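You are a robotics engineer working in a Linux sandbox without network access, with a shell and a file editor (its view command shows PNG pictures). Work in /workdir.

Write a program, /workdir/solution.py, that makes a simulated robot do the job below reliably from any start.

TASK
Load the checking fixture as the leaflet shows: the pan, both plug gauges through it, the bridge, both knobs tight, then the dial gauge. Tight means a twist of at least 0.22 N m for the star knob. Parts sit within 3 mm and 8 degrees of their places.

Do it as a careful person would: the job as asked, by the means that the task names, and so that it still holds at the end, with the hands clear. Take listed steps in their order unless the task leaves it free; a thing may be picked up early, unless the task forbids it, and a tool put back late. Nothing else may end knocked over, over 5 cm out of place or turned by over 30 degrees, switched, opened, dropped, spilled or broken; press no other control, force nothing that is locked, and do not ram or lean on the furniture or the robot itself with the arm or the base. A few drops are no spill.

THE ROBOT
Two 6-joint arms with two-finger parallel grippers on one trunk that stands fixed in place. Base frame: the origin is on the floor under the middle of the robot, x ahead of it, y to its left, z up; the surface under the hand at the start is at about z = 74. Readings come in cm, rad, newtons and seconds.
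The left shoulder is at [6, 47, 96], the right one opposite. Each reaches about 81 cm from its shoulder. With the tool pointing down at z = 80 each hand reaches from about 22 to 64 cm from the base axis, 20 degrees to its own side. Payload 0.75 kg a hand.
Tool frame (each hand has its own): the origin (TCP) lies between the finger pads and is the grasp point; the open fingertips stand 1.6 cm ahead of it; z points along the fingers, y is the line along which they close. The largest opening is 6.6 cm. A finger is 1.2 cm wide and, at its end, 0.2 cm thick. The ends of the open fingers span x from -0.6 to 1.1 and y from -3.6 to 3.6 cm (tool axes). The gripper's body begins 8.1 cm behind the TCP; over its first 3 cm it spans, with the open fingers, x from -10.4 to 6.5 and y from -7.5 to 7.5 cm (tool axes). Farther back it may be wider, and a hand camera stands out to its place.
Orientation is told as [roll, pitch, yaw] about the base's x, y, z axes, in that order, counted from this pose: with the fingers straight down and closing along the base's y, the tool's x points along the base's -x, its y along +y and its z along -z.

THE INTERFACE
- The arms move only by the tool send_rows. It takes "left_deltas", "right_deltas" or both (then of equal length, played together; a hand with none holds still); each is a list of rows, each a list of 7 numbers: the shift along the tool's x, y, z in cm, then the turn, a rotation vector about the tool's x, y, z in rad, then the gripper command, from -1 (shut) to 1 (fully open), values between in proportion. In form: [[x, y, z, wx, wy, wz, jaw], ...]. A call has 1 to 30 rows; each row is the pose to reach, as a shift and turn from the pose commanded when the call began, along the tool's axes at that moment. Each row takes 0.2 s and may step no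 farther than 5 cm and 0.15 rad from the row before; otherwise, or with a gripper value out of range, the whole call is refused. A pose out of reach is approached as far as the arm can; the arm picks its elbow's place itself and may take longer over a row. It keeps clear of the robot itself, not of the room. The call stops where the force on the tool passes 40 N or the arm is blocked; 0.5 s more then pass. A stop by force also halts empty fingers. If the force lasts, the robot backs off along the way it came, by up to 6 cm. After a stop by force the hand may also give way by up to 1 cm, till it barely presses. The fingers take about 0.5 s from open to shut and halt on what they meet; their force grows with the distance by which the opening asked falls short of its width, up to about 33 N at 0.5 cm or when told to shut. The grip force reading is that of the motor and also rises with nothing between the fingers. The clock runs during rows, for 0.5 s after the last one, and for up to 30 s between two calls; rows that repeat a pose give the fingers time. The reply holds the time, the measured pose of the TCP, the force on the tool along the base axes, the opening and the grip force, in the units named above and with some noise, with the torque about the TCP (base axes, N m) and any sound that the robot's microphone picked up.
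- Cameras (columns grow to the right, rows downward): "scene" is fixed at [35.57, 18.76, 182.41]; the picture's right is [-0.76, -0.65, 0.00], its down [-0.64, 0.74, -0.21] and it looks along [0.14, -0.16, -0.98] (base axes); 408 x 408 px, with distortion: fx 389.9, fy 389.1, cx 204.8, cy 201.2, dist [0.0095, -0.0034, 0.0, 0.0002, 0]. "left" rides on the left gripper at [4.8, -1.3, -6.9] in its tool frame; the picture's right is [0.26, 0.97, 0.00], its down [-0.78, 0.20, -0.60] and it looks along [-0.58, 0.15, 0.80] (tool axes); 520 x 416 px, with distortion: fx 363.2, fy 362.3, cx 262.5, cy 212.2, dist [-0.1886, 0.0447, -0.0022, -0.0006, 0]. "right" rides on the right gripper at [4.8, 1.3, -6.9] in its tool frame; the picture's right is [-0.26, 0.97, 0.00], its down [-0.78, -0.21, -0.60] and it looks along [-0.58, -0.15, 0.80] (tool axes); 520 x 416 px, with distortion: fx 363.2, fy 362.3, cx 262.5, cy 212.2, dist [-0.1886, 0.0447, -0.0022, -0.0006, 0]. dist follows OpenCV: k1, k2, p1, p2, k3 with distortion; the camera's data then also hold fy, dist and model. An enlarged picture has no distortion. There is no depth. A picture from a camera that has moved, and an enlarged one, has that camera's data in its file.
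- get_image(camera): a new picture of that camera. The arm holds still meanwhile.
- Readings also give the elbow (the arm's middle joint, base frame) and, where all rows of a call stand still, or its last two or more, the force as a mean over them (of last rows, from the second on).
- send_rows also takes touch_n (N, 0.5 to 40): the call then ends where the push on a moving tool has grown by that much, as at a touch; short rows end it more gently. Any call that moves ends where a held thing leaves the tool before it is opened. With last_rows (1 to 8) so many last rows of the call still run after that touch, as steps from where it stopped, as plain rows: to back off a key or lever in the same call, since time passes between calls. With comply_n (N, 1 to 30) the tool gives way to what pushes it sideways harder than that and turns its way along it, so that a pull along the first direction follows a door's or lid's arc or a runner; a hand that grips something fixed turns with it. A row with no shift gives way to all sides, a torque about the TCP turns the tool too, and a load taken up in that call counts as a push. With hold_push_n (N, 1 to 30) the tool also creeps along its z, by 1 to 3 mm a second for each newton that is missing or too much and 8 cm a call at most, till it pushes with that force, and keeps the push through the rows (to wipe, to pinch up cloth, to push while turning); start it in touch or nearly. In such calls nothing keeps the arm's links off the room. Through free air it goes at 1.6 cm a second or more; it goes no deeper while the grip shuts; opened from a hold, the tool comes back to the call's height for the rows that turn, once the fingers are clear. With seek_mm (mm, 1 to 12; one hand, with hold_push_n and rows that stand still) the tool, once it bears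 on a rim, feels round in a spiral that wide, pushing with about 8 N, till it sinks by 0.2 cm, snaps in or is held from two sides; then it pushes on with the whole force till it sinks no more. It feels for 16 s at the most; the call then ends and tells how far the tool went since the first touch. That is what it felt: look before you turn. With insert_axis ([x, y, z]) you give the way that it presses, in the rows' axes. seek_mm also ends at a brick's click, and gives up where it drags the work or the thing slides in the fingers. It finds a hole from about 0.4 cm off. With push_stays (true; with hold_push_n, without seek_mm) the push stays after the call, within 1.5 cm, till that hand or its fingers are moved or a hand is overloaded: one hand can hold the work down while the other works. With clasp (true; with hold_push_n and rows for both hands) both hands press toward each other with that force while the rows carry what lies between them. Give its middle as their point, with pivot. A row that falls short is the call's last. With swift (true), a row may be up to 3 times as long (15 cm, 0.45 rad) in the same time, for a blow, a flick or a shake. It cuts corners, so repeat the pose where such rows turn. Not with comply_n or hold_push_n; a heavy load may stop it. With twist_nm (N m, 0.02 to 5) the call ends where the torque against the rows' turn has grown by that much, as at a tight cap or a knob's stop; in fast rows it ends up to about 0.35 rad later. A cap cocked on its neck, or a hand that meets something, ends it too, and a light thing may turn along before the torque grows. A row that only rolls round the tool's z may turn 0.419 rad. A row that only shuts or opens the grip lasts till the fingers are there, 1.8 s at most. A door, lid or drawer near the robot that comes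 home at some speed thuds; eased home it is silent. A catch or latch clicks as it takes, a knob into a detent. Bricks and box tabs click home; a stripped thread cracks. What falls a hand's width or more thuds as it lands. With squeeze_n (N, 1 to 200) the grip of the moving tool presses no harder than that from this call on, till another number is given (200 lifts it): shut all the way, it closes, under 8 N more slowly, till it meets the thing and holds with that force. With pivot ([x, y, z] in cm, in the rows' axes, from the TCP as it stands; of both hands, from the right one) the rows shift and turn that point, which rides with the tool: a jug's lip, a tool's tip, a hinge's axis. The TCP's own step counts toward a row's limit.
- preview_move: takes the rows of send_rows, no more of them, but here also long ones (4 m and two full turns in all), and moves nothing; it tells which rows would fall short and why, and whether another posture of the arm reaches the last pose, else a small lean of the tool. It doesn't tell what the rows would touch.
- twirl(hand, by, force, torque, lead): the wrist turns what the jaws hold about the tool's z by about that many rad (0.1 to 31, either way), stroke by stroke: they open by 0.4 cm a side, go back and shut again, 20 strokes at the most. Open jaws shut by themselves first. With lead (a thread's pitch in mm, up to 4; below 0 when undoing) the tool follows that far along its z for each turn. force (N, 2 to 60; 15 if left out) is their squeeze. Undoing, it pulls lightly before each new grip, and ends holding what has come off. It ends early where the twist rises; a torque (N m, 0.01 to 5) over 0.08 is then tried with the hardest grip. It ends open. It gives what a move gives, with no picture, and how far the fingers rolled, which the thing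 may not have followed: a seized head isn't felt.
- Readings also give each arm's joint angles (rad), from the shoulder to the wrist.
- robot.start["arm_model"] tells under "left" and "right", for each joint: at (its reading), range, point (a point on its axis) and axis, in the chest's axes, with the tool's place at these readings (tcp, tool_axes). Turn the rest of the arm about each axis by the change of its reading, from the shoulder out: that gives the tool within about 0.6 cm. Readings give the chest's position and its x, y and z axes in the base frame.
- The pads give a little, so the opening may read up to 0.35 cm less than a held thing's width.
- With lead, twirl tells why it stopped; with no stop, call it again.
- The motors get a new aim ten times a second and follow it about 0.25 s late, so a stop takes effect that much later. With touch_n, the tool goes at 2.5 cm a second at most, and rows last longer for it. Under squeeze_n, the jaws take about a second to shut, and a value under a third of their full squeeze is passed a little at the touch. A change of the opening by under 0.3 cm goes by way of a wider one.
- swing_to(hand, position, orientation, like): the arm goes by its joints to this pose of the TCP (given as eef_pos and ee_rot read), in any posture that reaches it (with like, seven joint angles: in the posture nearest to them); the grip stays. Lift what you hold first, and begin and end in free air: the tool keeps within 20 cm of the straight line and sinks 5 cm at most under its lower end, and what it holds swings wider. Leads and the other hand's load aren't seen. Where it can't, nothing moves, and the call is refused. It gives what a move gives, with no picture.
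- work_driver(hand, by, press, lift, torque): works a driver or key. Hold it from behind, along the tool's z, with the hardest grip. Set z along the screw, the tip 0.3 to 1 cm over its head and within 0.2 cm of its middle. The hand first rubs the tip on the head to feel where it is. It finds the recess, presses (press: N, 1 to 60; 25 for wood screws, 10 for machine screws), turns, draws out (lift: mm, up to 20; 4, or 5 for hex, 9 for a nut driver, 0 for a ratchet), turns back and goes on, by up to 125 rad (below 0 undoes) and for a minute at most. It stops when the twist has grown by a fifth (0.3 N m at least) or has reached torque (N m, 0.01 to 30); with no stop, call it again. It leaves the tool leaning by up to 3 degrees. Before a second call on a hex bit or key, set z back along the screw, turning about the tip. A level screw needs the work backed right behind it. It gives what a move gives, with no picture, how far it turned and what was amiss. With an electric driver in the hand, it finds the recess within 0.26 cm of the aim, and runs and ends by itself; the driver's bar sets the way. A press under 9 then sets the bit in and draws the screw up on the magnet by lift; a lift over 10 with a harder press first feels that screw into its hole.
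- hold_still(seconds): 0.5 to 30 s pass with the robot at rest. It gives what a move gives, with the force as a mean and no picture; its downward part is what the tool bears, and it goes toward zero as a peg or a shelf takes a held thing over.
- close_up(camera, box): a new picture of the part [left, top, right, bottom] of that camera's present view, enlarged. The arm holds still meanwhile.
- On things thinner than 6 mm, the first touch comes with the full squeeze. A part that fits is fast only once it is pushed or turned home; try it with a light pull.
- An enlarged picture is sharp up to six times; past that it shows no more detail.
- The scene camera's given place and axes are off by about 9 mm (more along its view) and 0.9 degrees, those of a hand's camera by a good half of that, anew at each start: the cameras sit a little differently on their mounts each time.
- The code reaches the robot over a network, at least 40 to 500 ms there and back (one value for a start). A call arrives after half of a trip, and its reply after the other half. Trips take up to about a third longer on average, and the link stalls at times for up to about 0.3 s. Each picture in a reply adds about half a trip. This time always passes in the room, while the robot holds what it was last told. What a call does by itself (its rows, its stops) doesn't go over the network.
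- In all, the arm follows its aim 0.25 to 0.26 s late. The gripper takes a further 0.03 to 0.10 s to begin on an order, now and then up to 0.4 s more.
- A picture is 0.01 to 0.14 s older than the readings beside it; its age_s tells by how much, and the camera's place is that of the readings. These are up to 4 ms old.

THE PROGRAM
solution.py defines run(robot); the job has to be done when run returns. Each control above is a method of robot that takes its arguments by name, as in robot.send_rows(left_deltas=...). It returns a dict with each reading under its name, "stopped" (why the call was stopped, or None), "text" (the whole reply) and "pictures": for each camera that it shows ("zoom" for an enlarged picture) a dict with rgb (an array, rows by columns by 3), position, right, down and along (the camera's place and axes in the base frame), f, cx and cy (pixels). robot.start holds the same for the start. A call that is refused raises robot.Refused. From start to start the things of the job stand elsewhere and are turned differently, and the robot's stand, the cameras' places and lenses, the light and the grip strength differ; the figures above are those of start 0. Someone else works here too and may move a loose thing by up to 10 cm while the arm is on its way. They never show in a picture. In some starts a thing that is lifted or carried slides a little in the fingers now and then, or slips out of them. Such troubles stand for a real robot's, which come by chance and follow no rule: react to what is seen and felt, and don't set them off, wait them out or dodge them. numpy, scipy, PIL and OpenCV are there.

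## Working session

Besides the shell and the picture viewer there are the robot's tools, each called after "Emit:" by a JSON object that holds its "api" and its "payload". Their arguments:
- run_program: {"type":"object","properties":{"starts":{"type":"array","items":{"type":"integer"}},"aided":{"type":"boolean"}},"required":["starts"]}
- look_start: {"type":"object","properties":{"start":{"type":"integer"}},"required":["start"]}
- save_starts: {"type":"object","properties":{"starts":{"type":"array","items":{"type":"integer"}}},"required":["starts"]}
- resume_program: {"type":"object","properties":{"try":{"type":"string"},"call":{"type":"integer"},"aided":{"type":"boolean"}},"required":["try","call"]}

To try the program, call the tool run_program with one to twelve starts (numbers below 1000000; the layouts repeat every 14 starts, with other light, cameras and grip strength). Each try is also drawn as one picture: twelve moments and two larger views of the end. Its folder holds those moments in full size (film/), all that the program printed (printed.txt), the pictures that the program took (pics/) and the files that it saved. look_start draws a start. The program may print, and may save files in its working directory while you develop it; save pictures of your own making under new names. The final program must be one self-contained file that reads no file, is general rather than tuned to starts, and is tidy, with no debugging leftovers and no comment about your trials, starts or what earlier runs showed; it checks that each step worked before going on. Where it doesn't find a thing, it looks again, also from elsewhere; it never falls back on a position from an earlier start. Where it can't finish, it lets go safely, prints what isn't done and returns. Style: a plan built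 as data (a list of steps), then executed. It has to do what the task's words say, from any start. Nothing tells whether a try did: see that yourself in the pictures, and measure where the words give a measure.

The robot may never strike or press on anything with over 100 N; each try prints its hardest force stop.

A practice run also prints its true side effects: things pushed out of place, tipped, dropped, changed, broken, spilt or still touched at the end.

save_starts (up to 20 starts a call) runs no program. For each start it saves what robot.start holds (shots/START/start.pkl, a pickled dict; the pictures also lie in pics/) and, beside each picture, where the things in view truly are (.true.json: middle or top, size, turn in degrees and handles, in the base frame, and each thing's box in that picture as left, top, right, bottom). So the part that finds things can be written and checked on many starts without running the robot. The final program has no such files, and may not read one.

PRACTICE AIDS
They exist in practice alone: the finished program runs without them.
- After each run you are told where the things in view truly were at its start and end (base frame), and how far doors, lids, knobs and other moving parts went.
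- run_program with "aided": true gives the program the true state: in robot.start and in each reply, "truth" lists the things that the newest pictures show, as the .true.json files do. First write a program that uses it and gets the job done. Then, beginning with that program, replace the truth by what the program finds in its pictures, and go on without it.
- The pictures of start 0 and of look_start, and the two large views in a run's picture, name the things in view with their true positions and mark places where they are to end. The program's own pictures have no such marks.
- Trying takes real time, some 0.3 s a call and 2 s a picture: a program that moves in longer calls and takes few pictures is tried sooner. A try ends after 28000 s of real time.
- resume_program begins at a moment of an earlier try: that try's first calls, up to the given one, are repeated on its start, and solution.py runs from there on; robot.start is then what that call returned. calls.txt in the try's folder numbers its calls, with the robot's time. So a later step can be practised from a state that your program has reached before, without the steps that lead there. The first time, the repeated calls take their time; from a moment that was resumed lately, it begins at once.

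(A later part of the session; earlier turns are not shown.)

```bash
cd /workdir && cat src/a_base.py src/b_solids.py src/c_things.py
```

```text
from itertools import product

import numpy as np
import cv2
from scipy.spatial import ConvexHull
from scipy.spatial.transform import Rotation
from scipy import ndimage

# ---------------------------------------------------------------- geometry (cm, rad)
EX, EY, EZ = np.eye(3)
HANDS = ("left", "right")


def unit(v):
    v = np.asarray(v, float)
    return v / (np.linalg.norm(v, axis=-1, keepdims=True) + 1e-12)


def rot(v):
    return cv2.Rodrigues(np.asarray(v, float).reshape(3, 1))[0]


def rotvec(m):
    v = np.array([m[2, 1] - m[1, 2], m[0, 2] - m[2, 0], m[1, 0] - m[0, 1]]) / 2
    s, c = np.sqrt(v @ v), (m[0, 0] + m[1, 1] + m[2, 2] - 1) / 2
    if c < -0.99:
        return Rotation.from_matrix(m).as_rotvec()
    return v * (np.arctan2(s, c) / s if s > 1e-9 else 1.0)


def pose(r=None, p=(0, 0, 0)):
    t = np.eye(4)
    if r is not None:
        t[:3, :3] = r
    t[:3, 3] = p
    return t


def inv(t):
    return pose(t[:3, :3].T, -t[:3, :3].T @ t[:3, 3])


def twist(t):
    return np.concatenate([t[:3, 3], rotvec(t[:3, :3])])


def apply(t, pts):
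    return np.asarray(pts, float) @ t[:3, :3].T + t[:3, 3]


def shifted(t, d):
    return pose(t[:3, :3], t[:3, 3] + d)


def turned(t, w, about):
    r = rot(w)
    return pose(r @ t[:3, :3], about + r @ (t[:3, 3] - about))


def wrap(a, period=2 * np.pi):
    return (a + period / 2) % period - period / 2


def angle(a, b):
    return float(np.arccos(np.clip(unit(a) @ unit(b), -1, 1)))


def frame(z, y):
    """Axes with the given z and a y as near as may be to the given one."""
    z = unit(z)
    y = unit(y - z * (y @ z))
    return np.column_stack([np.cross(y, z), y, z])


def gap(a, b):
    """Distance and angle between two poses."""
    c = (np.trace(a[:3, :3].T @ b[:3, :3]) - 1) / 2
    return float(np.linalg.norm(a[:3, 3] - b[:3, 3])), float(np.arccos(np.clip(c, -1, 1)))


def between(a, b, s):
    w = rotvec(b[:3, :3] @ a[:3, :3].T)
    return pose(rot(w * s) @ a[:3, :3], a[:3, 3] * (1 - s) + b[:3, 3] * s)


class Chain:
    """Kinematics of one arm: waist, shoulder, elbow and a ball wrist."""
    JOINTS = [0, 1, 3, 4, 5, 6]
    TOOL = np.array([[0.0, 0, 1], [0, 1, 0], [-1, 0, 0]])
    upper, crank, fore, hand, longest = 30.585, 0.196, 30.0, 19.974, 60.15

    def __init__(self, model, chest):
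        self.sign = np.sign(model["axis"][0][2])
        self.shoulder = np.array(model["point"][1]) + np.round(chest, 1)
        self.low, self.high = np.array(model["range"], float)[self.JOINTS].T

    def links(self, q):
        """Tool pose, and a point and the axis of each joint."""
        s = self.sign
        r0 = rot(EZ * s * q[0])
        a = q[1] + self.crank
        elbow = self.shoulder + r0 @ np.array([np.sin(a), 0, np.cos(a)]) * self.upper
        r2 = r0 @ rot(EY * (q[1] + q[2] - np.pi / 2))
        wrist = elbow + r2[:, 0] * self.fore
        r3 = r2 @ rot(EX * s * q[3])
        r4 = r3 @ rot(EY * q[4])
        r5 = r4 @ rot(EX * s * q[5])
        tool = pose(r5 @ self.TOOL, wrist + r4[:, 0] * self.hand)
        points = np.array([self.shoulder, self.shoulder, elbow, wrist, wrist, wrist])
        axes = np.array([EZ * s, r0[:, 1], r0[:, 1], r2[:, 0] * s, r3[:, 1], r4[:, 0] * s])
        return tool, points, axes

    def forward(self, q):
        return self.links(q)[0]

    def stretch(self, t):
        """From the shoulder to the wrist, for one tool pose or many."""
        return t[..., :3, 3] - t[..., :3, 2] * self.hand - self.shoulder

    def inverse(self, t):
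        """Joint angles with the elbow up and the wrist bent down; a wrist out of reach is drawn in."""
        w = self.stretch(t)
        d = np.clip(np.linalg.norm(w, axis=-1), 12.0, self.longest)
        heading, line = np.arctan2(w[..., 1], w[..., 0]), np.arccos(np.clip(w[..., 2] / d, -1, 1))
        a = line - np.arccos((self.upper ** 2 + d * d - self.fore ** 2) / (2 * self.upper * d))
        b = line + np.arccos((self.fore ** 2 + d * d - self.upper ** 2) / (2 * self.fore * d))
        x = np.stack([np.sin(b) * np.cos(heading), np.sin(b) * np.sin(heading), np.cos(b)], -1)
        y = np.stack([-np.sin(heading), np.cos(heading), 0 * b], -1)
        m = np.stack([x, y, np.cross(x, y)], -2) @ t[..., :3, :3] @ self.TOOL.T
        return np.stack([self.sign * heading, a - self.crank, b - a + self.crank,
                         self.sign * np.arctan2(m[..., 1, 0], -m[..., 2, 0]), np.arccos(np.clip(m[..., 0, 0], -1, 1)),
                         self.sign * np.arctan2(m[..., 0, 1], m[..., 0, 2])], -1)


def read_pose(reply, hand):
    r = Rotation.from_euler("xyz", reply[hand + "_ee_rot"]).as_matrix() @ np.diag([-1.0, 1, -1])
    return pose(r, reply[hand + "_eef_pos"])


def camera_pose(picture):
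    u, _, vt = np.linalg.svd(np.column_stack([picture["right"], picture["down"], picture["along"]]))
    return pose(u @ vt, picture["position"])


# ---------------------------------------------------------------- solid models
MATERIALS = ["table", "steel", "rim", "white", "black", "finger", "hole", "any",
             "blue", "green", "yellow", "orange", "wood", "brass"]
MAT = {name: i for i, name in enumerate(MATERIALS)}


def lathe(material, profile, at=(0, 0)):
    """Cones along z through the (radius, z) points of a profile."""
    return [(material, np.array([*at, z0, z1, r0, r1], float))
            for (r0, z0), (r1, z1) in zip(profile, profile[1:]) if z1 > z0]


def slab(material, profile, at=(0, 0)):
    """Rectangular pieces along z through the (half x, half y, z) points of a profile."""
    return [(material, np.array([[at[0] + i * x, at[1] + j * y, z] for x, y, z in pair
                                 for i in (-1, 1) for j in (-1, 1)], float))
            for pair in zip(profile, profile[1:])]


def disc(material, radius, z, at=(0, 0), layer=1):
    return lathe(material, [(radius, z), (radius, z + 0.003 * layer)], at)


def patch(material, half, z, at=(0, 0), layer=1):
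    return slab(material, [(half, half, z), (half, half, z + 0.003 * layer)], at)


class Shape:
    """A union of convex pieces (cones and polyhedra) with points along their edges."""

    def __init__(self, pieces, step=0.25):
        self.step = step
        cones = [(m, p) for m, p in pieces if p.ndim == 1]
        hulls = [(m, p) for m, p in pieces if p.ndim == 2]
        self.cones = np.array([p for _, p in cones]).reshape(-1, 6)
        self.material = np.array([MAT[m] for m, _ in cones + hulls])
        planes, edges = [], {}
        for x, y, z0, z1, r0, r1 in self.cones:
            for r, z in ((r0, z0), (r1, z1))[int(z1 - z0 < 0.02):]:
                a = np.linspace(0, 2 * np.pi, max(10, int(2 * np.pi * r / step)), endpoint=False)
                out = np.column_stack([np.cos(a), np.sin(a), 0 * a])
                edges[x, y, z, r] = ([x, y, z] + r * out, np.cross(EZ, out))
        for _, corners in hulls:
            faces = np.unique(ConvexHull(corners).equations.round(5), axis=0)
            planes.append(faces)
            on = np.abs(corners @ faces[:, :3].T + faces[:, 3]) < 1e-3
            if np.ptp(corners[:, 2]) < 0.02:
                on[corners[:, 2] < corners[:, 2].max()] = False
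            for i, j in zip(*np.nonzero(np.triu(on.astype(int) @ on.T >= 2, 1))):
                a, b = corners[i], corners[j]
                length = np.linalg.norm(b - a)
                n = int(round(min(length / step, 8 + length / step / 3)))
                if n:
                    s = (np.arange(n)[:, None] + 0.5) / n
                    edges[tuple((a + b).round(3))] = (a + s * (b - a), np.tile((b - a) / length, (n, 1)))
        most = max([len(p) for p in planes], default=1)
        self.planes = np.array([np.vstack([p, p[[0] * (most - len(p))]]) for p in planes]).reshape(-1, most, 4)
        self.points = np.vstack([p for p, _ in edges.values()])
        self.tangents = np.vstack([t for _, t in edges.values()])
        self.centre, self.half = (self.points.min(0) + self.points.max(0)) / 2, np.ptp(self.points, axis=0) / 2
        self.radius = np.linalg.norm(self.points - self.centre, axis=1).max() + step
        counts = np.round((self.cones[:, 3] - self.cones[:, 2]) / step).astype(int)
        self.flanks = np.repeat(self.cones, counts, axis=0)
        self.along = np.concatenate([(np.arange(n) + 0.5) / n for n in counts] + [[]])

    def outline(self, eye):
        """Edge points and their tangents, with the cones' flanks as seen from the eye."""
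        x, y, z0, z1, r0, r1 = self.flanks.T
        slope = (r1 - r0) / (z1 - z0)
        c = (r0 + slope * (eye[2] - z0)) / (np.hypot(eye[0] - x, eye[1] - y) + 1e-9)
        ok = np.abs(c) < 1
        r, z = r0 + (r1 - r0) * self.along, z0 + (z1 - z0) * self.along
        points, tangents = [self.points], [self.tangents]
        for side in (-1, 1):
            a = np.arctan2(eye[1] - y, eye[0] - x) + side * np.arccos(np.clip(c, -1, 1))
            points.append(np.column_stack([x + r * np.cos(a), y + r * np.sin(a), z])[ok])
            tangents.append(np.column_stack([slope * np.cos(a), slope * np.sin(a), 1 + 0 * a])[ok])
        return np.vstack(points), np.vstack(tangents)

    def cast(self, eye, rays):
        """Distance to the first hit of each ray (inf for none) and the material there."""
        hits = []
        with np.errstate(all="ignore"):
            if len(self.cones):
                x, y, z0, z1, r0, r1 = self.cones.T
                dx, dy, dz = (rays[:, i, None] + 1e-12 for i in range(3))
                ta, tb = (z0 - eye[2]) / dz, (z1 - eye[2]) / dz
                ta, tb = np.minimum(ta, tb), np.maximum(ta, tb)
                slope = (r1 - r0) / (z1 - z0)
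                ox, oy, r, dr = eye[0] - x, eye[1] - y, r0 + slope * (eye[2] - z0), slope * dz
                a, b, c = dx * dx + dy * dy - dr * dr, ox * dx + oy * dy - r * dr, ox * ox + oy * oy - r * r
                t = (-b - np.sqrt(b * b - a * c)) / a
                t = np.where((t >= ta) & (t <= tb), t, np.inf)
                hits.append(np.where((a * ta + 2 * b) * ta + c <= 0, ta, t))
            if len(self.planes):
                rate = self.planes[..., :3] @ rays.T + 1e-12
                t = -(self.planes[..., :3] @ eye + self.planes[..., 3])[..., None] / rate
                enter, leave = np.where(rate < 0, t, -np.inf).max(1), np.where(rate > 0, t, np.inf).min(1)
                hits.append(np.where(enter <= leave, enter, np.inf).T)
        hits = np.hstack(hits)
        hits[hits <= 0] = np.inf
        return hits.min(1), self.material[hits.argmin(1)]

    def distance(self, pts):
        """About how far points lie outside the shape (negative inside)."""
        out = np.full(len(pts), np.inf)
        if len(self.cones):
            x, y, z0, z1, r0, r1 = self.cones.T
            z = pts[:, 2:]
            side = np.hypot(pts[:, :1] - x, pts[:, 1:2] - y) - r0 - (r1 - r0) * np.clip((z - z0) / (z1 - z0), 0, 1)
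            end = np.maximum(z0 - z, z - z1)
            out = np.where((side > 0) & (end > 0), np.hypot(side, end), np.maximum(side, end)).min(1)
        if len(self.planes):
            out = np.minimum(out, (self.planes[..., :3] @ pts.T + self.planes[..., 3:]).max(1).min(0))
        return out


class Body:
    """A frame, perhaps with a shape, placed in the room or on another body."""

    def __init__(self, shape=None, local=None, parent=None):
        self.shape, self.parent = shape, parent
        self.local = np.eye(4) if local is None else local

    @property
    def pose(self):
        return self.local if self.parent is None else self.parent.pose @ self.local

    @property
    def middle(self):
        return apply(self.pose, self.shape.centre)

    @property
    def lowest(self):
        t = self.pose
        return (self.shape.points @ t[2, :3]).min() + t[2, 3]

    def lineage(self):
        return [self] + ([] if self.parent is None else self.parent.lineage())

    def attach(self, parent):
        t = self.pose
        self.parent, self.local = parent, t if parent is None else inv(parent.pose) @ t


def cast(bodies, eye, rays):
    """Distance, material and index of the body that each ray meets first (-1: none)."""
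    depth = np.full(len(rays), np.inf)
    material, which = np.zeros(len(rays), int), np.full(len(rays), -1)
    for k, body in enumerate(bodies):
        t = body.pose
        local_eye, local_rays = (eye - t[:3, 3]) @ t[:3, :3], rays @ t[:3, :3]
        to = body.shape.centre - local_eye
        near = np.nonzero(to @ to - (local_rays @ to) ** 2 < body.shape.radius ** 2)[0]
        if len(near):
            d, m = body.shape.cast(local_eye, local_rays[near])
            first = d < depth[near]
            depth[near[first]], material[near[first]], which[near[first]] = d[first], m[first], k
    return depth, material, which


def room_between(movers, obstacles, most=3.0):
    """The least distance between two sets of bodies, or most if it is more."""
    placed = [(b.shape, b.pose, b.middle) for b in obstacles]
    for mover in movers:
        t, middle = mover.pose, mover.middle
        for shape, other, other_middle in placed:
            if np.linalg.norm(middle - other_middle) - mover.shape.radius - shape.radius > most:
                continue
            relative = inv(other) @ t
            for solid, pts in ((shape, apply(relative, mover.shape.points)), (mover.shape, apply(inv(relative), shape.points))):
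                pts = pts[(np.abs(pts - solid.centre) - solid.half).max(1) < max(most, 0)]
                if len(pts):
                    most = min(most, solid.distance(pts).min())
    return most


# ---------------------------------------------------------------- the things of the job
TABLE, BENCH_HALF = 74.0, 65.0                      # the fixture is bolted to the middle of the bench
ROUND_AT, SQUARE_AT = (-2.8, 4.5), (2.8, -4.5)      # the bushes, and the holes in the pan
STUD_Y, BUSH_TOP, POST_TOP, STUD_TOP = 10.6, 3.18, 6.0, 8.6
PAN_FLOOR, BRIDGE_TOP = 0.2, 1.2
PAD = np.array([0.3, 0.0, 1.0])                     # middle of the fingertips' pads in the tool frame
SIDES = (-1, 1)


def square(profile):
    return [(r, r, z) for r, z in profile]


def block(material, x, y, z):
    return [(material, np.array([[a, b, c] for a in x for b in y for c in z], float))]


def fixture_pieces():
    top = 1.98
    pieces = slab("blue", [(8.14, 13.945, 0), (8.14, 13.945, top - 0.06), (8.08, 13.885, top)])
    pieces += lathe("green", [(1.27, top), (1.27, BUSH_TOP)], ROUND_AT) + disc("hole", 0.635, BUSH_TOP, ROUND_AT)
    pieces += slab("yellow", square([(1.29, top), (1.29, BUSH_TOP)]), SQUARE_AT)
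    pieces += patch("hole", 0.635, BUSH_TOP, SQUARE_AT)
    for i in SIDES:
        pieces += lathe("black", [(0.98, top), (0.98, POST_TOP)], (0, i * STUD_Y))
        pieces += lathe("steel", [(0.39, POST_TOP), (0.39, STUD_TOP - 0.2), (0.3, STUD_TOP)], (0, i * STUD_Y))
        pieces += lathe("steel", [(0.855, top), (0.855, BUSH_TOP)], (3.0 * i, 5.0 * i))
        for j in SIDES:
            pieces += lathe("any", [(0.43, top), (0.43, top + 0.1)], (6.805 * i, 12.505 * j))
            for at in ((5.57 * i, 4.8 * j), (2.6 * i, 8.07 * j)):
                pieces += lathe("steel", [(0.49, top), (0.49, 3.82), (0.17, 4.8)], at)
    return pieces


def rack_pieces():
    pieces = slab("wood", [(6.49, 9.475, 0), (6.49, 9.475, 1.6)])
    pieces += lathe("black", [(0.87, 1.6), (0.87, 5.6)], (3.0, -5.5)) + disc("hole", 0.5, 5.6, (3.0, -5.5))
    pieces += disc("hole", 0.66, 1.6, (-3.5, 6.47)) + patch("hole", 0.685, 1.6, (-3.5, 0.0))
    for y in (0.48, 6.48):
        pieces += lathe("steel", [(0.33, 1.6), (0.33, 2.2)], (3.0, y))
    for i in SIDES:
        for j in SIDES:
            pieces += lathe("any", [(0.43, 1.6), (0.43, 1.7)], (5.6 * i, 8.59 * j))
    return pieces


def pan_pieces():
    pieces = slab("steel", [(4.85, 7.35, 0), (4.85, 7.35, PAN_FLOOR)])
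    for i in SIDES:
        for x, y in (((4.85 * i, 5.0 * i), (-7.5, 7.5)), ((-5.0, 5.0), (7.35 * i, 7.5 * i))):
            pieces += block("any", x, y, (0, 2.797)) + block("rim", x, y, (2.797, 2.8))
    for layer, (material, r) in enumerate((("green", 1.185), ("steel", 0.865), ("any", 0.635)), 1):
        pieces += disc(material, r, PAN_FLOOR, ROUND_AT, layer)
    for layer, (material, r) in enumerate((("yellow", 1.145), ("steel", 0.835), ("any", 0.645)), 1):
        pieces += patch(material, r, PAN_FLOOR, SQUARE_AT, layer)
    return pieces


def bridge_pieces():
    pieces = slab("orange", [(1.295, 12.2, 0.015), (1.295, 12.2, BRIDGE_TOP - 0.015)])
    for y, r in ((-STUD_Y, 0.44), (0, 0.41), (STUD_Y, 0.44)):
        pieces += disc("hole", r, BRIDGE_TOP - 0.015, (0, y)) + disc("hole", r, 0.012, (0, y))
    return pieces


def knob_pieces():
    def grip(r):
        return [(r - 0.18, 0.8), (r, 0.96), (r, 1.86), (r - 0.1, 1.98)]
    pieces = lathe("brass", [(0.853, 0), (0.853, 0.8)]) + lathe("black", grip(1.537))
    pieces += disc("hole", 0.44, 1.98) + disc("hole", 0.44, -0.003)
    for a in np.arange(6) * np.pi / 3:
        pieces += lathe("black", grip(0.705), (0.995 * np.cos(a), 0.995 * np.sin(a)))
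    return pieces


def dial_pieces():
    stem = [(0.1, 0), (0.2, 0.18), (0.2, 1.8), (0.29, 1.8), (0.4, 1.9), (0.4, 3.78), (0.7, 3.78), (0.7, 4.38)]
    case = [(1.955, 4.38), (2.1, 4.525), (2.1, 5.865), (1.965, 6.0)]
    return lathe("steel", stem) + lathe("black", case) + disc("white", 1.914, 6.0)


def finger_pieces(side):
    """A finger as stacked sections (z, x from, x to, y from, y to), y counted from its tip's inner edge."""
    sections = [(1.583, -0.185, 0.818, 0.0, 0.175), (-3.0, -1.87, 1.72, 0.482, 2.23), (-3.7, -2.15, 1.85, 0.53, 2.5),
                (-4.6, -2.5, 2.62, 0.68, 2.65), (-5.2, -2.7, 2.73, 0.72, 2.72), (-7.3, -2.0, 2.3, 0.75, 2.75)]
    rings = [[[x, side * y, z] for x in (x0, x1) for y in (y0, y1)] for z, x0, x1, y0, y1 in sections]
    return [("finger", np.array(a + b)) for a, b in zip(rings, rings[1:])]


PIN = [(0.48, 0), (0.6, 0.12), (0.6, 1.2)]
FINGERS = {side: Shape(finger_pieces(side), 0.2) for side in SIDES}
PALM = Shape(block("any", (-2.1, 2.1), (-7.5, 7.5), (-10.2, -8.0)) + block("any", (-4.0, 3.6), (-3.6, 3.6), (-22, -8.5))
             + block("any", (-11.3, -4.0), (-2.6, 2.6), (-14.0, -9.3)) + block("any", (2.1, 5.2), (-1.8, 1.8), (-8.9, -7.9)), 1.0)
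LENS = Shape(block("any", (-1.5, 1.5), (-0.8, 0.8), (-2.1, -0.5)), 0.4)     # in the camera's frame
FOREARM = Shape(block("any", (-3.5, 3.5), (-4.5, 4.5), (-32, 2)), 1.5)
BENCH = Shape(block("any", (-30, 120), (-110, 110), (TABLE - 30, TABLE)), 60.0)


def spins(count, span=2 * np.pi):
    return np.array([pose(rot(EZ * a)) for a in np.arange(count) * span / count])


def tilted(degrees):
    return pose(rot(EY * np.radians(degrees)))


def attitudes(tilts, count, span=2 * np.pi):
    """A part's axis at these tilts, pointing in count ways (fewer where it is steep)."""
    return [s @ tilted(tilt) for tilt in tilts for s in spins(max(1, round(count * np.sin(np.radians(tilt)))), span)]


class Kind:
    """A sort of thing: its shape, and what it takes to find it.

    cues are (paint, the point of the thing that it marks, its size); tries are the attitudes to search;
    grain is how many pixels to the cm that search needs, and leeway how far from its cue the thing may be;
    mixups are the moves that leave most of its outline as it is."""

    def __init__(self, name, shape, cues, tries, grain, leeway, flat=False, mixups=()):
        self.name, self.shape, self.cues, self.tries = name, shape, cues, tries
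        self.grain, self.leeway, self.flat, self.mixups = grain, leeway, flat, mixups


HALF_TURN = spins(2)[1:]
STAND = Kind("robot's stand", Shape(block("any", (-26, 12), (-59, 59), (-22, -12.7)), 1.5), [], [], 1.0, 0.0)     # from between the shoulders
FIXTURE = Kind("fixture", Shape(fixture_pieces(), 0.3), [("blue", (0, 0, 2), 7.0)], spins(60), 1.5, 4.0, True, HALF_TURN)
RACK = Kind("rack", Shape(rack_pieces(), 0.3), [("wood", (0, 0, 1.6), 5.0)], spins(48), 1.8, 4.0, True, HALF_TURN)
LEAFLET = Kind("leaflet", Shape([("white", np.array([[x, 21.1 * i, z] for x, z in ((0, 0), (15.3, 26.6), (20.5, 0)) for i in SIDES]))], 0.6),
               [("print", (7.6, 0, 13.3), 12.0)], pose(rot(-EZ * 0.5)) @ spins(12, 1.09), 1.0, 16.0, True)
PAN = Kind("pan", Shape(pan_pieces(), 0.25), [("odd", (0, 0, 1.4), 6.0), ("green", (*ROUND_AT, 0.2), 1.0), ("yellow", (*SQUARE_AT, 0.2), 1.0)], spins(48), 2.0, 3.5, True, HALF_TURN)
BRIDGE = Kind("bridge", Shape(bridge_pieces(), 0.2), [("orange", (0, 0, 0.6), 7.0)], spins(45, np.pi), 2.5, 4.0, True,
              [pose(p=side * STUD_Y * EY) for side in SIDES])
ROUND_PLUG = Kind("round plug gauge", Shape(lathe("steel", PIN) + lathe("green", [(0.83, 1.2), (0.892, 1.27), (0.892, 4.3), (0.8, 4.4)]), 0.2),
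                  [("green", (0, 0, 2.8), 0.8)], attitudes((0, 45, 90, 135, 180), 16), 7.0, 0.9)
SQUARE_PLUG = Kind("square plug gauge", Shape(slab("steel", square(PIN)) + slab("yellow", square([(0.824, 1.2), (0.824, 4.33), (0.76, 4.4)])), 0.2),
                   [("yellow", (0, 0, 2.8), 0.8)], attitudes((45, 90, 135), 16) + [s @ tilted(t) for t in (0, 180) for s in spins(5, np.pi / 2)], 7.0, 0.9)
KNOB = Kind("star knob", Shape(knob_pieces(), 0.2), [("odd", (0, 0, 1.4), 1.0)], attitudes((45, 90, 135), 12) + [s @ tilted(t) for t in (0, 180) for s in spins(3, np.pi / 3)], 7.0, 1.5)
DIAL = Kind("dial gauge", Shape(dial_pieces(), 0.2), [("odd", (0, 0, 5.0), 1.0)], attitudes((0, 22, 45, 67, 90, 120, 150, 180), 20), 5.5, 2.4)
KILOS = {PAN: 0.4, BRIDGE: 0.2, DIAL: 0.15}        # of the parts whose weight matters
```

```bash
cd /workdir && cat src/d_vision.py src/e_find.py
```

```text
# ---------------------------------------------------------------- fitting models to pictures
# Paint as (log red/green, log blue/green): its hue, the spread of that, and its least strength.
PAINT = {"blue": ((-0.39, 0.31), 0.45, 0.26), "green": ((-0.66, -0.4), 0.45, 0.22),
         "yellow": ((0.17, -1.0), 0.3, 0.45), "orange": ((0.62, -0.95), 0.3, 0.62),
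         "wood": ((0.24, -0.36), 0.4, 0.18), "brass": ((0.28, -1.0), 0.5, 0.2)}
DARKNESS = np.array([{"hole": 2, "black": 1, "finger": 1, "white": -1, "rim": -1}.get(m, 0) for m in MATERIALS])


def step_up(x, at, width):
    return 0.5 + 0.5 * np.tanh((x - at) / width)


class View:
    """An undistorted picture, the body of the camera that took it, and the arms' bodies as they then stood."""

    def __init__(self, rgb, f, centre, camera, tint=(0.0, 0.0), arms=()):
        self.rgb, self.f, self.centre = rgb, f, np.array(centre, float)
        self.camera, self.tint, self.arms = camera, tint, list(arms)
        self.size = np.array(rgb.shape[1::-1])
        self.smooth = cv2.GaussianBlur(rgb.astype(np.float32), (0, 0), 0.8)
        log = np.log(self.smooth + 10)
        self.light = np.log(self.smooth.mean(2) + 10)
        self.chroma = np.dstack([log[..., 0] - log[..., 1], log[..., 2] - log[..., 1]]) - np.float32(tint)
        strength = np.hypot(self.chroma[..., 0], self.chroma[..., 1])
        hue = np.arctan2(self.chroma[..., 1], self.chroma[..., 0])
        self.like = np.ones((len(MATERIALS),) + hue.shape, np.float32)
        for name, ((u, v), spread, least) in PAINT.items():
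            off = np.abs(wrap(hue - float(np.arctan2(v, u))))
            self.like[MAT[name]] = step_up(strength, least, least / 3) * step_up(-off, -spread, spread / 3)
        self.smaller = {}

    def shrunk(self, by):
        if by == 1:
            return self
        if by not in self.smaller:
            w, h = self.size // by
            rgb = cv2.resize(self.rgb[:h * by, :w * by], (w, h), interpolation=cv2.INTER_AREA)
            self.smaller[by] = View(rgb, self.f / by, (self.centre + 0.5) / by - 0.5, self.camera, self.tint, self.arms)
        return self.smaller[by]

    def scale(self, point):
        """Pixels to the cm at a point."""
        return self.f / np.linalg.norm(point - self.eye)

    def at_grain(self, grain, point):
        return self.shrunk(max(1, round(self.scale(point) / grain)))

    def pixels(self):
        return np.stack(np.meshgrid(np.arange(self.size[0]), np.arange(self.size[1])), -1)

    @property
    def eye(self):
        return self.camera.pose[:3, 3]

    def project(self, pts):
        p = apply(inv(self.camera.pose), pts)
        return self.centre + self.f * p[..., :2] / np.maximum(p[..., 2:], 1e-3)

    def rays(self, uv):
        d = (np.asarray(uv, float) - self.centre) / self.f
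        return unit(np.concatenate([d, np.ones_like(d[..., :1])], -1)) @ self.camera.pose[:3, :3].T

    def on_level(self, uv, z):
        d = self.rays(uv)
        return self.eye + d * ((z - self.eye[2]) / d[..., 2:])

    def inside(self, uv, margin=0):
        return ((uv >= margin) & (uv <= self.size - 1 - margin)).all(-1)

    def border(self, a, b, mat_a, mat_b):
        """How well (0 to 1) pixels a and b look like two sides of a border between these materials."""
        def index(uv):
            uv = np.rint(uv).astype(np.int32)
            return np.clip(uv[..., 1], 0, self.size[1] - 1) * self.size[0] + np.clip(uv[..., 0], 0, self.size[0] - 1)
        a, b = index(a), index(b)
        light, chroma, like = self.light.ravel(), self.chroma.view(np.complex64).ravel(), self.like.ravel()
        mat_a, mat_b = mat_a[:, None], mat_b[:, None]
        lighter = light[a] - light[b]
        contrast = lighter ** 2 + np.abs(chroma[a] - chroma[b]) ** 2
        score = contrast / (contrast + 0.03)
        order = np.sign(DARKNESS[mat_b] - DARKNESS[mat_a]).astype(np.float32)
        score *= np.clip(1 + 6 * order * lighter, 0.1, 1)
        for own, other, mat, beside in ((a, b, mat_a, mat_b), (b, a, mat_b, mat_a)):
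            score *= 0.15 + 0.85 * like[mat * light.size + own]
            exclusive = (mat >= MAT["blue"]) & (beside != MAT["hole"]) & (beside != MAT["any"])
            exclusive &= (mat != MAT["wood"]) | (beside != MAT["steel"])
            score *= 1 - np.float32(0.6) * exclusive * like[mat * light.size + other]
        return score


class Edges:
    """The borders between materials that a body should show in a view."""

    def __init__(self, view, body, scene, side=2.0):
        t, eye = body.pose, view.eye
        local, tangents = body.shape.outline(apply(inv(t), eye))
        pts = apply(t, local)
        uv = view.project(pts)
        keep = view.inside(uv, 3)
        local, pts, uv = local[keep], pts[keep], uv[keep]
        along = unit(view.project(pts + 0.01 * tangents[keep] @ t[:3, :3].T) - uv)
        normal = along[:, ::-1] * [1, -1]
        bodies = [body] + [b for b in scene + view.arms if b is not body]
        rays = view.rays(np.vstack([uv, uv - side * normal, uv + side * normal,
                                    uv - 0.1 * normal, uv + 0.1 * normal]))
        depth, material, _ = (x.reshape(5, -1) for x in cast(bodies, eye, rays))
        keep = (depth[0] > np.linalg.norm(pts - eye, axis=1) - 0.04) & (material[1] != material[2])
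        keep &= ((material[3:] == material[1:3]) | (material[3:] == MAT["rim"])).all(0)
        keep &= (DARKNESS[material[1]] != 1) | (DARKNESS[material[2]] != 1)
        keep = np.nonzero(keep)[0]
        cells = np.floor(uv[keep] / max(1.0, 0.8 * body.shape.step * view.scale(body.middle))) @ [1, 4096]
        keep = keep[np.sort(np.unique(cells, return_index=True)[1])]
        self.view, self.body, self.side = view, body, side
        self.local, self.uv, self.normal = local[keep], uv[keep], normal[keep]
        self.mat_a, self.mat_b = material[1, keep], material[2, keep]

    def scores(self, shifts, pick=slice(None)):
        """Border scores of the points, moved by shifts (pixels)."""
        uv, d = self.uv[pick, None] + shifts, self.side * self.normal[pick, None]
        return self.view.border(uv - d, uv + d, self.mat_a[pick], self.mat_b[pick])

    def search(self, reach):
        """Finds the likeliest three borders along each point's normal."""
        s = np.arange(-reach - 2, reach + 3)
        shifts = s[None, :, None] * self.normal[:, None]
        along = (self.normal[:, ::-1] * [1, -1])[:, None]
        colour = sum(cv2.remap(self.view.smooth, (self.uv[:, None] + shifts + k * along).astype(np.float32), None,
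                               cv2.INTER_LINEAR, borderMode=cv2.BORDER_REPLICATE) for k in (-1.5, 0, 1.5))
        slope = np.linalg.norm(colour[:, 2:] - colour[:, :-2], axis=2)
        before, here, after = slope[:, :-2], slope[:, 1:-1], slope[:, 2:]
        score = self.scores(shifts[:, 2:-2]) * ((here >= before) & (here > after))
        place = s[2:-2] + np.clip(0.5 * (after - before) / (2 * here - before - after + 1e-6), -0.5, 0.5)
        best = np.argsort(-score, axis=1)[:, :3]
        self.score, self.place = np.take_along_axis(score, best, 1), np.take_along_axis(place, best, 1)

    def match(self, spread):
        """Offset (pixels) to the best border near each point as things now stand, and its weight."""
        pts = apply(self.body.pose, self.local)
        off = self.place - ((self.view.project(pts) - self.uv) * self.normal).sum(1)[:, None]
        self.noise = np.hypot(0.5, 0.012 * self.view.f / np.linalg.norm(pts - self.view.eye, axis=1))
        weight = self.score / (1 + (off / np.maximum(spread, 2.5 * self.noise)[:, None]) ** 2) ** 2
        best = weight.argmax(1)[:, None]
        return pts, np.take_along_axis(off, best, 1)[:, 0], np.take_along_axis(weight, best, 1)[:, 0]


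def agreement(views, body, scene):
    """Share of a body's expected borders that the views show, in the direction where they show least."""
    shown, expected = np.zeros((2, 2)), 4 * np.eye(2)
    for view in views:
        edges = Edges(view, body, scene)
        if len(edges.uv):
            edges.search(4)
            shown += edges.normal.T @ (edges.normal * edges.match(2.0)[2][:, None])
            expected += edges.normal.T @ edges.normal
    return float(np.linalg.eigvals(np.linalg.solve(expected, shown)).real.min())


def slide(view, bodies, scene, reach, most=250):
    """The shift in the picture (up to reach pixels) that suits the bodies' borders best, and its score."""
    shifts = np.mgrid[-reach:reach + 1, -reach:reach + 1].reshape(2, -1).T
    sets = [Edges(view, body, scene, 1.3) for body in bodies]
    count = sum(len(e.uv) for e in sets)
    if count < 6:
        return np.zeros(2), 0.0
    score = np.vstack([e.scores(shifts[None], slice(None, None, 1 + count // most)) for e in sets]).mean(0)
    return shifts[score.argmax()].astype(float), float(score.max())


def fit(pairs, scene, free, reaches=(10, 5, 3)):
    """Moves the free bodies until the (view, body) pairs agree with the pictures.

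    free maps a body to how far it may be off: three shifts and three turns along its own axes.
    Returns what the pictures alone tell about those numbers (an information matrix)."""
    slot = {body: 6 * i for i, body in enumerate(free)}
    origin = {body: body.local.copy() for body in free}
    stiffness = 1 / np.concatenate([np.asarray(s, float) for s in free.values()]) ** 2
    told = np.zeros((len(stiffness),) * 2)
    for reach in reaches:
        sets = [e for e in (Edges(view, body, scene) for view, body in pairs) if len(e.uv)]
        for edges in sets:
            edges.search(reach)
        for spread in reach * np.array([1.0, 0.7, 0.5, 0.35, 0.3]):
            told, pull = np.zeros_like(told), np.zeros(len(told))
            for edges in sets:
                pts, off, weight = edges.match(spread)
                cam = edges.view.camera.pose
                p = apply(inv(cam), pts)
                g = np.column_stack([edges.normal, -(edges.normal * p[:, :2]).sum(1) / p[:, 2]])
                g = (g * edges.view.f / p[:, 2:]) @ cam[:3, :3].T
                jac = np.zeros((len(pts), len(told)))
                for sign, line in ((1, edges.body.lineage()), (-1, edges.view.camera.lineage())):
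                    for body in line:
                        if body in slot:
                            t = body.pose
                            rows = np.hstack([g @ t[:3, :3], np.cross(pts - t[:3, 3], g) @ t[:3, :3]])
                            jac[:, slot[body]:slot[body] + 6] += sign * rows
                weight = weight ** 1.5 / (2 * edges.noise) ** 2
                told += jac.T @ (jac * weight[:, None])
                pull += jac.T @ (off * weight)
            moved = np.concatenate([twist(inv(origin[body]) @ body.local) for body in free])
            step = np.linalg.solve(told + np.diag(stiffness), pull - stiffness * moved)
            for body, i in slot.items():
                body.local = body.local @ pose(rot(step[i + 3:i + 6]), step[i:i + 3])
    return told


# ---------------------------------------------------------------- finding things
SEEN, SURE = 0.3, 0.52      # agreement that counts as a sighting, and as one past doubt
LIKELY = (SEEN + SURE) / 2
LEANS = [np.eye(4)] + [pose(rot(turn * side)) for turn in (0.25 * EX, 0.45 * EY) for side in SIDES]    # of a propped flat part


class Thing(Body):
    def __init__(self, kind, local=None):
        super().__init__(kind.shape, local)
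        self.kind = kind


def best_of(scored):
    return max(scored, key=lambda entry: entry[0])


def overlaps(body, others, depth):
    """Whether a body reaches deeper than that into others, or through a thin wall of theirs."""
    spokes = apply(body.pose, body.shape.points[::3]) - body.middle
    through = cast(others, body.middle, unit(spokes))[0] < np.linalg.norm(spokes, axis=1) - 3 * depth
    return through.mean() > 0.05 or room_between([body], others, 0.0) < -depth


def sink(body, eye, supports, floor):
    """Moves a body along the line of sight to its lowest place above a floor that is clear of the supports."""
    way = unit(body.middle - eye)
    body.local = shifted(body.local, way * (floor - body.lowest) / way[2])
    for _ in range(45):
        if not overlaps(body, supports, 0.1):
            break
        body.local = shifted(body.local, way * 0.2 / way[2])


def judge(thing, views, scene):
    """How well a thing agrees with views, once it is put right if it was mixed up end for end or hole for hole."""
    fitted = thing.local
    found = [(agreement(views, thing, scene), fitted)]
    for mixup in thing.kind.mixups:
        thing.local = fitted @ mixup
        found.append((agreement(views, thing, scene) - 0.02, thing.local))
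    score, thing.local = best_of(found)
    return score


def refine(thing, views, scene, levels=(1, 2.2, 7), level_ground=False, doubt=1.0, ranging=False):
    """Fits a thing to views from coarse to fine and tells how well it then agrees with them.

    One view alone leaves its distance as it is, unless ranging has that told by its size.
    Less doubt holds it nearer to where it was thought to be."""
    cameras = {v.camera: v.camera.local for v in views if len(views) > 1}
    for level in levels:
        middle = thing.middle
        if level_ground:
            handle, slack = Body(None, pose(p=middle)), (3, 3, 1e-3, 1e-4, 1e-4, 0.2)
        else:
            handle = Body(None, pose(frame(middle - views[0].eye, EX + 0.3 * EY), middle))
            slack = (1, 1, 1 if len(views) > 1 or ranging else 0.05, 0.3, 0.3, 0.3)
        thing.attach(handle)
        slack = np.multiply(slack, doubt)
        free = {handle: slack} | dict.fromkeys(cameras, (0.03, 0.03, 0.03, 0.001, 0.001, 0.001))
        fit([(v.at_grain(thing.kind.grain * level, middle), thing) for v in views], scene,
            free if level == levels[-1] else {handle: slack}, (5, 3))
        thing.attach(None)
    score = judge(thing, views, scene)
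    for camera, local in cameras.items():
        camera.local = local
    return score


def search(kind, views, scene, uv, anchor, propped=False):
    """The score and the likeliest pose of a thing whose anchor point shows near a pixel of the first view.

    A flat thing is taken to lie on the table, unless it is to be propped on others."""
    view, thing, on_table = views[0], Thing(kind), kind.flat and not propped
    coarse, ray = view.at_grain(kind.grain, view.on_level(uv, TABLE)), view.rays([uv])
    supports = [b for b in scene if b.kind.flat and b.kind is not LEAFLET and not on_table]
    ground = max(TABLE, view.eye[2] + ray[0, 2] * cast(supports, view.eye, ray)[0][0]) + propped
    tried = []
    for attitude in [turn @ lean for turn in kind.tries for lean in LEANS] if propped else kind.tries:
        thing.local = attitude
        arm = apply(attitude, anchor)
        spot = view.on_level(uv, ground + arm[2] - thing.lowest)
        thing.local = shifted(attitude, spot - arm)
        shift, score = slide(coarse, [thing], [], int(np.ceil(kind.leeway * coarse.scale(spot))), 120)
        tried.append((score, shifted(attitude, coarse.on_level(coarse.project(spot) + shift, spot[2]) - arm)))
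    fitted, floors = [], [TABLE] + [ground - 1] * int(ground > TABLE + 5)
    for (_, thing.local), floor in product(sorted(tried, key=lambda t: -t[0])[:12], floors):
        sink(thing, view.eye, supports, floor)
        score = refine(thing, views, scene, level_ground=on_table, ranging=propped)
        if len(views) == 1 and not (propped and thing.lowest > TABLE):
            sink(thing, view.eye, supports, floor)
            score = agreement(views, thing, scene)
        fitted.append((score, thing.local))
        if len(fitted) >= 4 * len(floors) and not 0.15 < best_of(fitted)[0] < SURE:
            break
    return best_of(fitted)


def is_new(thing, view, scene):
    """Whether a sighting is of a thing of its own, and not of a known one or of a piece of one that looks like it."""
    rays = unit(apply(thing.pose, 0.8 * thing.shape.points + 0.2 * thing.shape.centre) - view.eye)
    own, behind = cast([thing], view.eye, rays)[1], cast(scene, view.eye, rays)[1]
    alike = (own == behind) & (own != MAT["steel"]) & (own != MAT["table"])
    return alike.mean() < 0.35 and room_between([thing], [b for b in scene if b.kind is not LEAFLET], 0.0) > -0.6


def register(view, place, leeway):
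    """Fits a view's camera, and within a leeway the fixture's place: their agreement, the fixture and the camera's pose."""
    camera, given, found = view.camera, view.camera.local, []
    coarse = view.at_grain(FIXTURE.grain, place[:3, 3])
    (u, v), _ = slide(coarse, [Thing(FIXTURE, place)], [], 8)
    for levels in ((1, 2, 4, 20), (2, 4, 20), (4, 20)):
        fixture, camera.local = Thing(FIXTURE, place), given @ pose(rot(np.array([v, -u, 0]) / coarse.f))
        free = {camera: (1, 1, 2, 0.016, 0.016, 0.016), fixture: (leeway, leeway, 1e-3, 1e-4, 1e-4, leeway / 15)}
        for level in levels:
            fit([(view.at_grain(FIXTURE.grain * level, fixture.middle), fixture)], [], free, (4, 3, 3))
        found.append((judge(fixture, [view], []), fixture, camera.pose))
    camera.local = given
    return best_of(found)


def cue_map(view, cue):
    """How much each pixel looks like a cue: a paint, print on paper, or anything odd on a plain ground."""
    if cue in PAINT:
        return view.like[MAT[cue]]
    edges = np.hypot(cv2.Sobel(view.light, -1, 1, 0), cv2.Sobel(view.light, -1, 0, 1)) / 4
    edges = np.clip(edges - 2 * np.median(edges), 0, 0.3) / 0.3
    width = int(5 * view.scale(view.on_level(view.size / 2, TABLE))) | 1
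    ground = cv2.morphologyEx(cv2.GaussianBlur(view.light, (0, 0), 2), cv2.MORPH_CLOSE, np.ones((width, width)))
    if cue == "print":
        return edges * step_up(ground, np.median(view.light) + 0.2, 0.1) * (np.abs(view.chroma).max(2) < 0.25)
    return (edges + np.clip(ground - view.light - 0.15, 0, 0.6) / 0.6) / 2


def unexplained(view, scene, cue):
    """Where a view may show a loose thing: over the table, and not where known bodies account for the cue."""
    small, scene = view.at_grain(3.0, view.on_level(view.size / 2, TABLE)), scene + view.arms
    uv = small.pixels()
    rays = small.rays(uv)
    _, material, which = (x.reshape(uv.shape[:2]) for x in cast(scene, small.eye, rays.reshape(-1, 3)))
    ground = np.array([getattr(b, "kind", None) in (FIXTURE, RACK, PAN, BRIDGE) for b in scene] + [True])
    blocked = ~ground[which] | ndimage.maximum_filter(which >= len(scene) - len(view.arms), 9)
    if cue in PAINT:
        blocked |= material == MAT[cue]
    else:
        key = material + 20 * which
        blocked |= (DARKNESS[material] > 0) | (ndimage.maximum_filter(key, 2) != ndimage.minimum_filter(key, 2))
    blocked = ndimage.maximum_filter(blocked, 3)
    x, y, _ = np.moveaxis(small.on_level(uv, TABLE), -1, 0)
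    middle = next((b.pose[1, 3] for b in scene if getattr(b, "kind", None) is FIXTURE), 0.0)
    blocked |= (rays[..., 2] > -0.2) | (x < 15) | (x > (140 if cue == "print" else 85)) | (np.abs(y - middle) > BENCH_HALF - 4)
    return cv2.resize(np.float32(~blocked), tuple(int(n) for n in view.size))


def clues(view, scene, cue, size, most):
    """The pixels where a cue is strongest, best first."""
    radius = size * view.scale(view.on_level(view.size / 2, TABLE))
    by = max(1, int(radius / 3))
    strength = np.float32(cue_map(view, cue) * unexplained(view, scene, cue))
    strength = cv2.GaussianBlur(cv2.blur(strength, (by, by))[by // 2::by, by // 2::by], (0, 0), radius / by,
                                borderType=cv2.BORDER_CONSTANT)
    v, u = np.nonzero((strength == ndimage.maximum_filter(strength, 7)) & (strength > 0.03))
    order = np.argsort(-strength[v, u])[:most]
    return np.column_stack([u, v])[order] * by + by // 2
```

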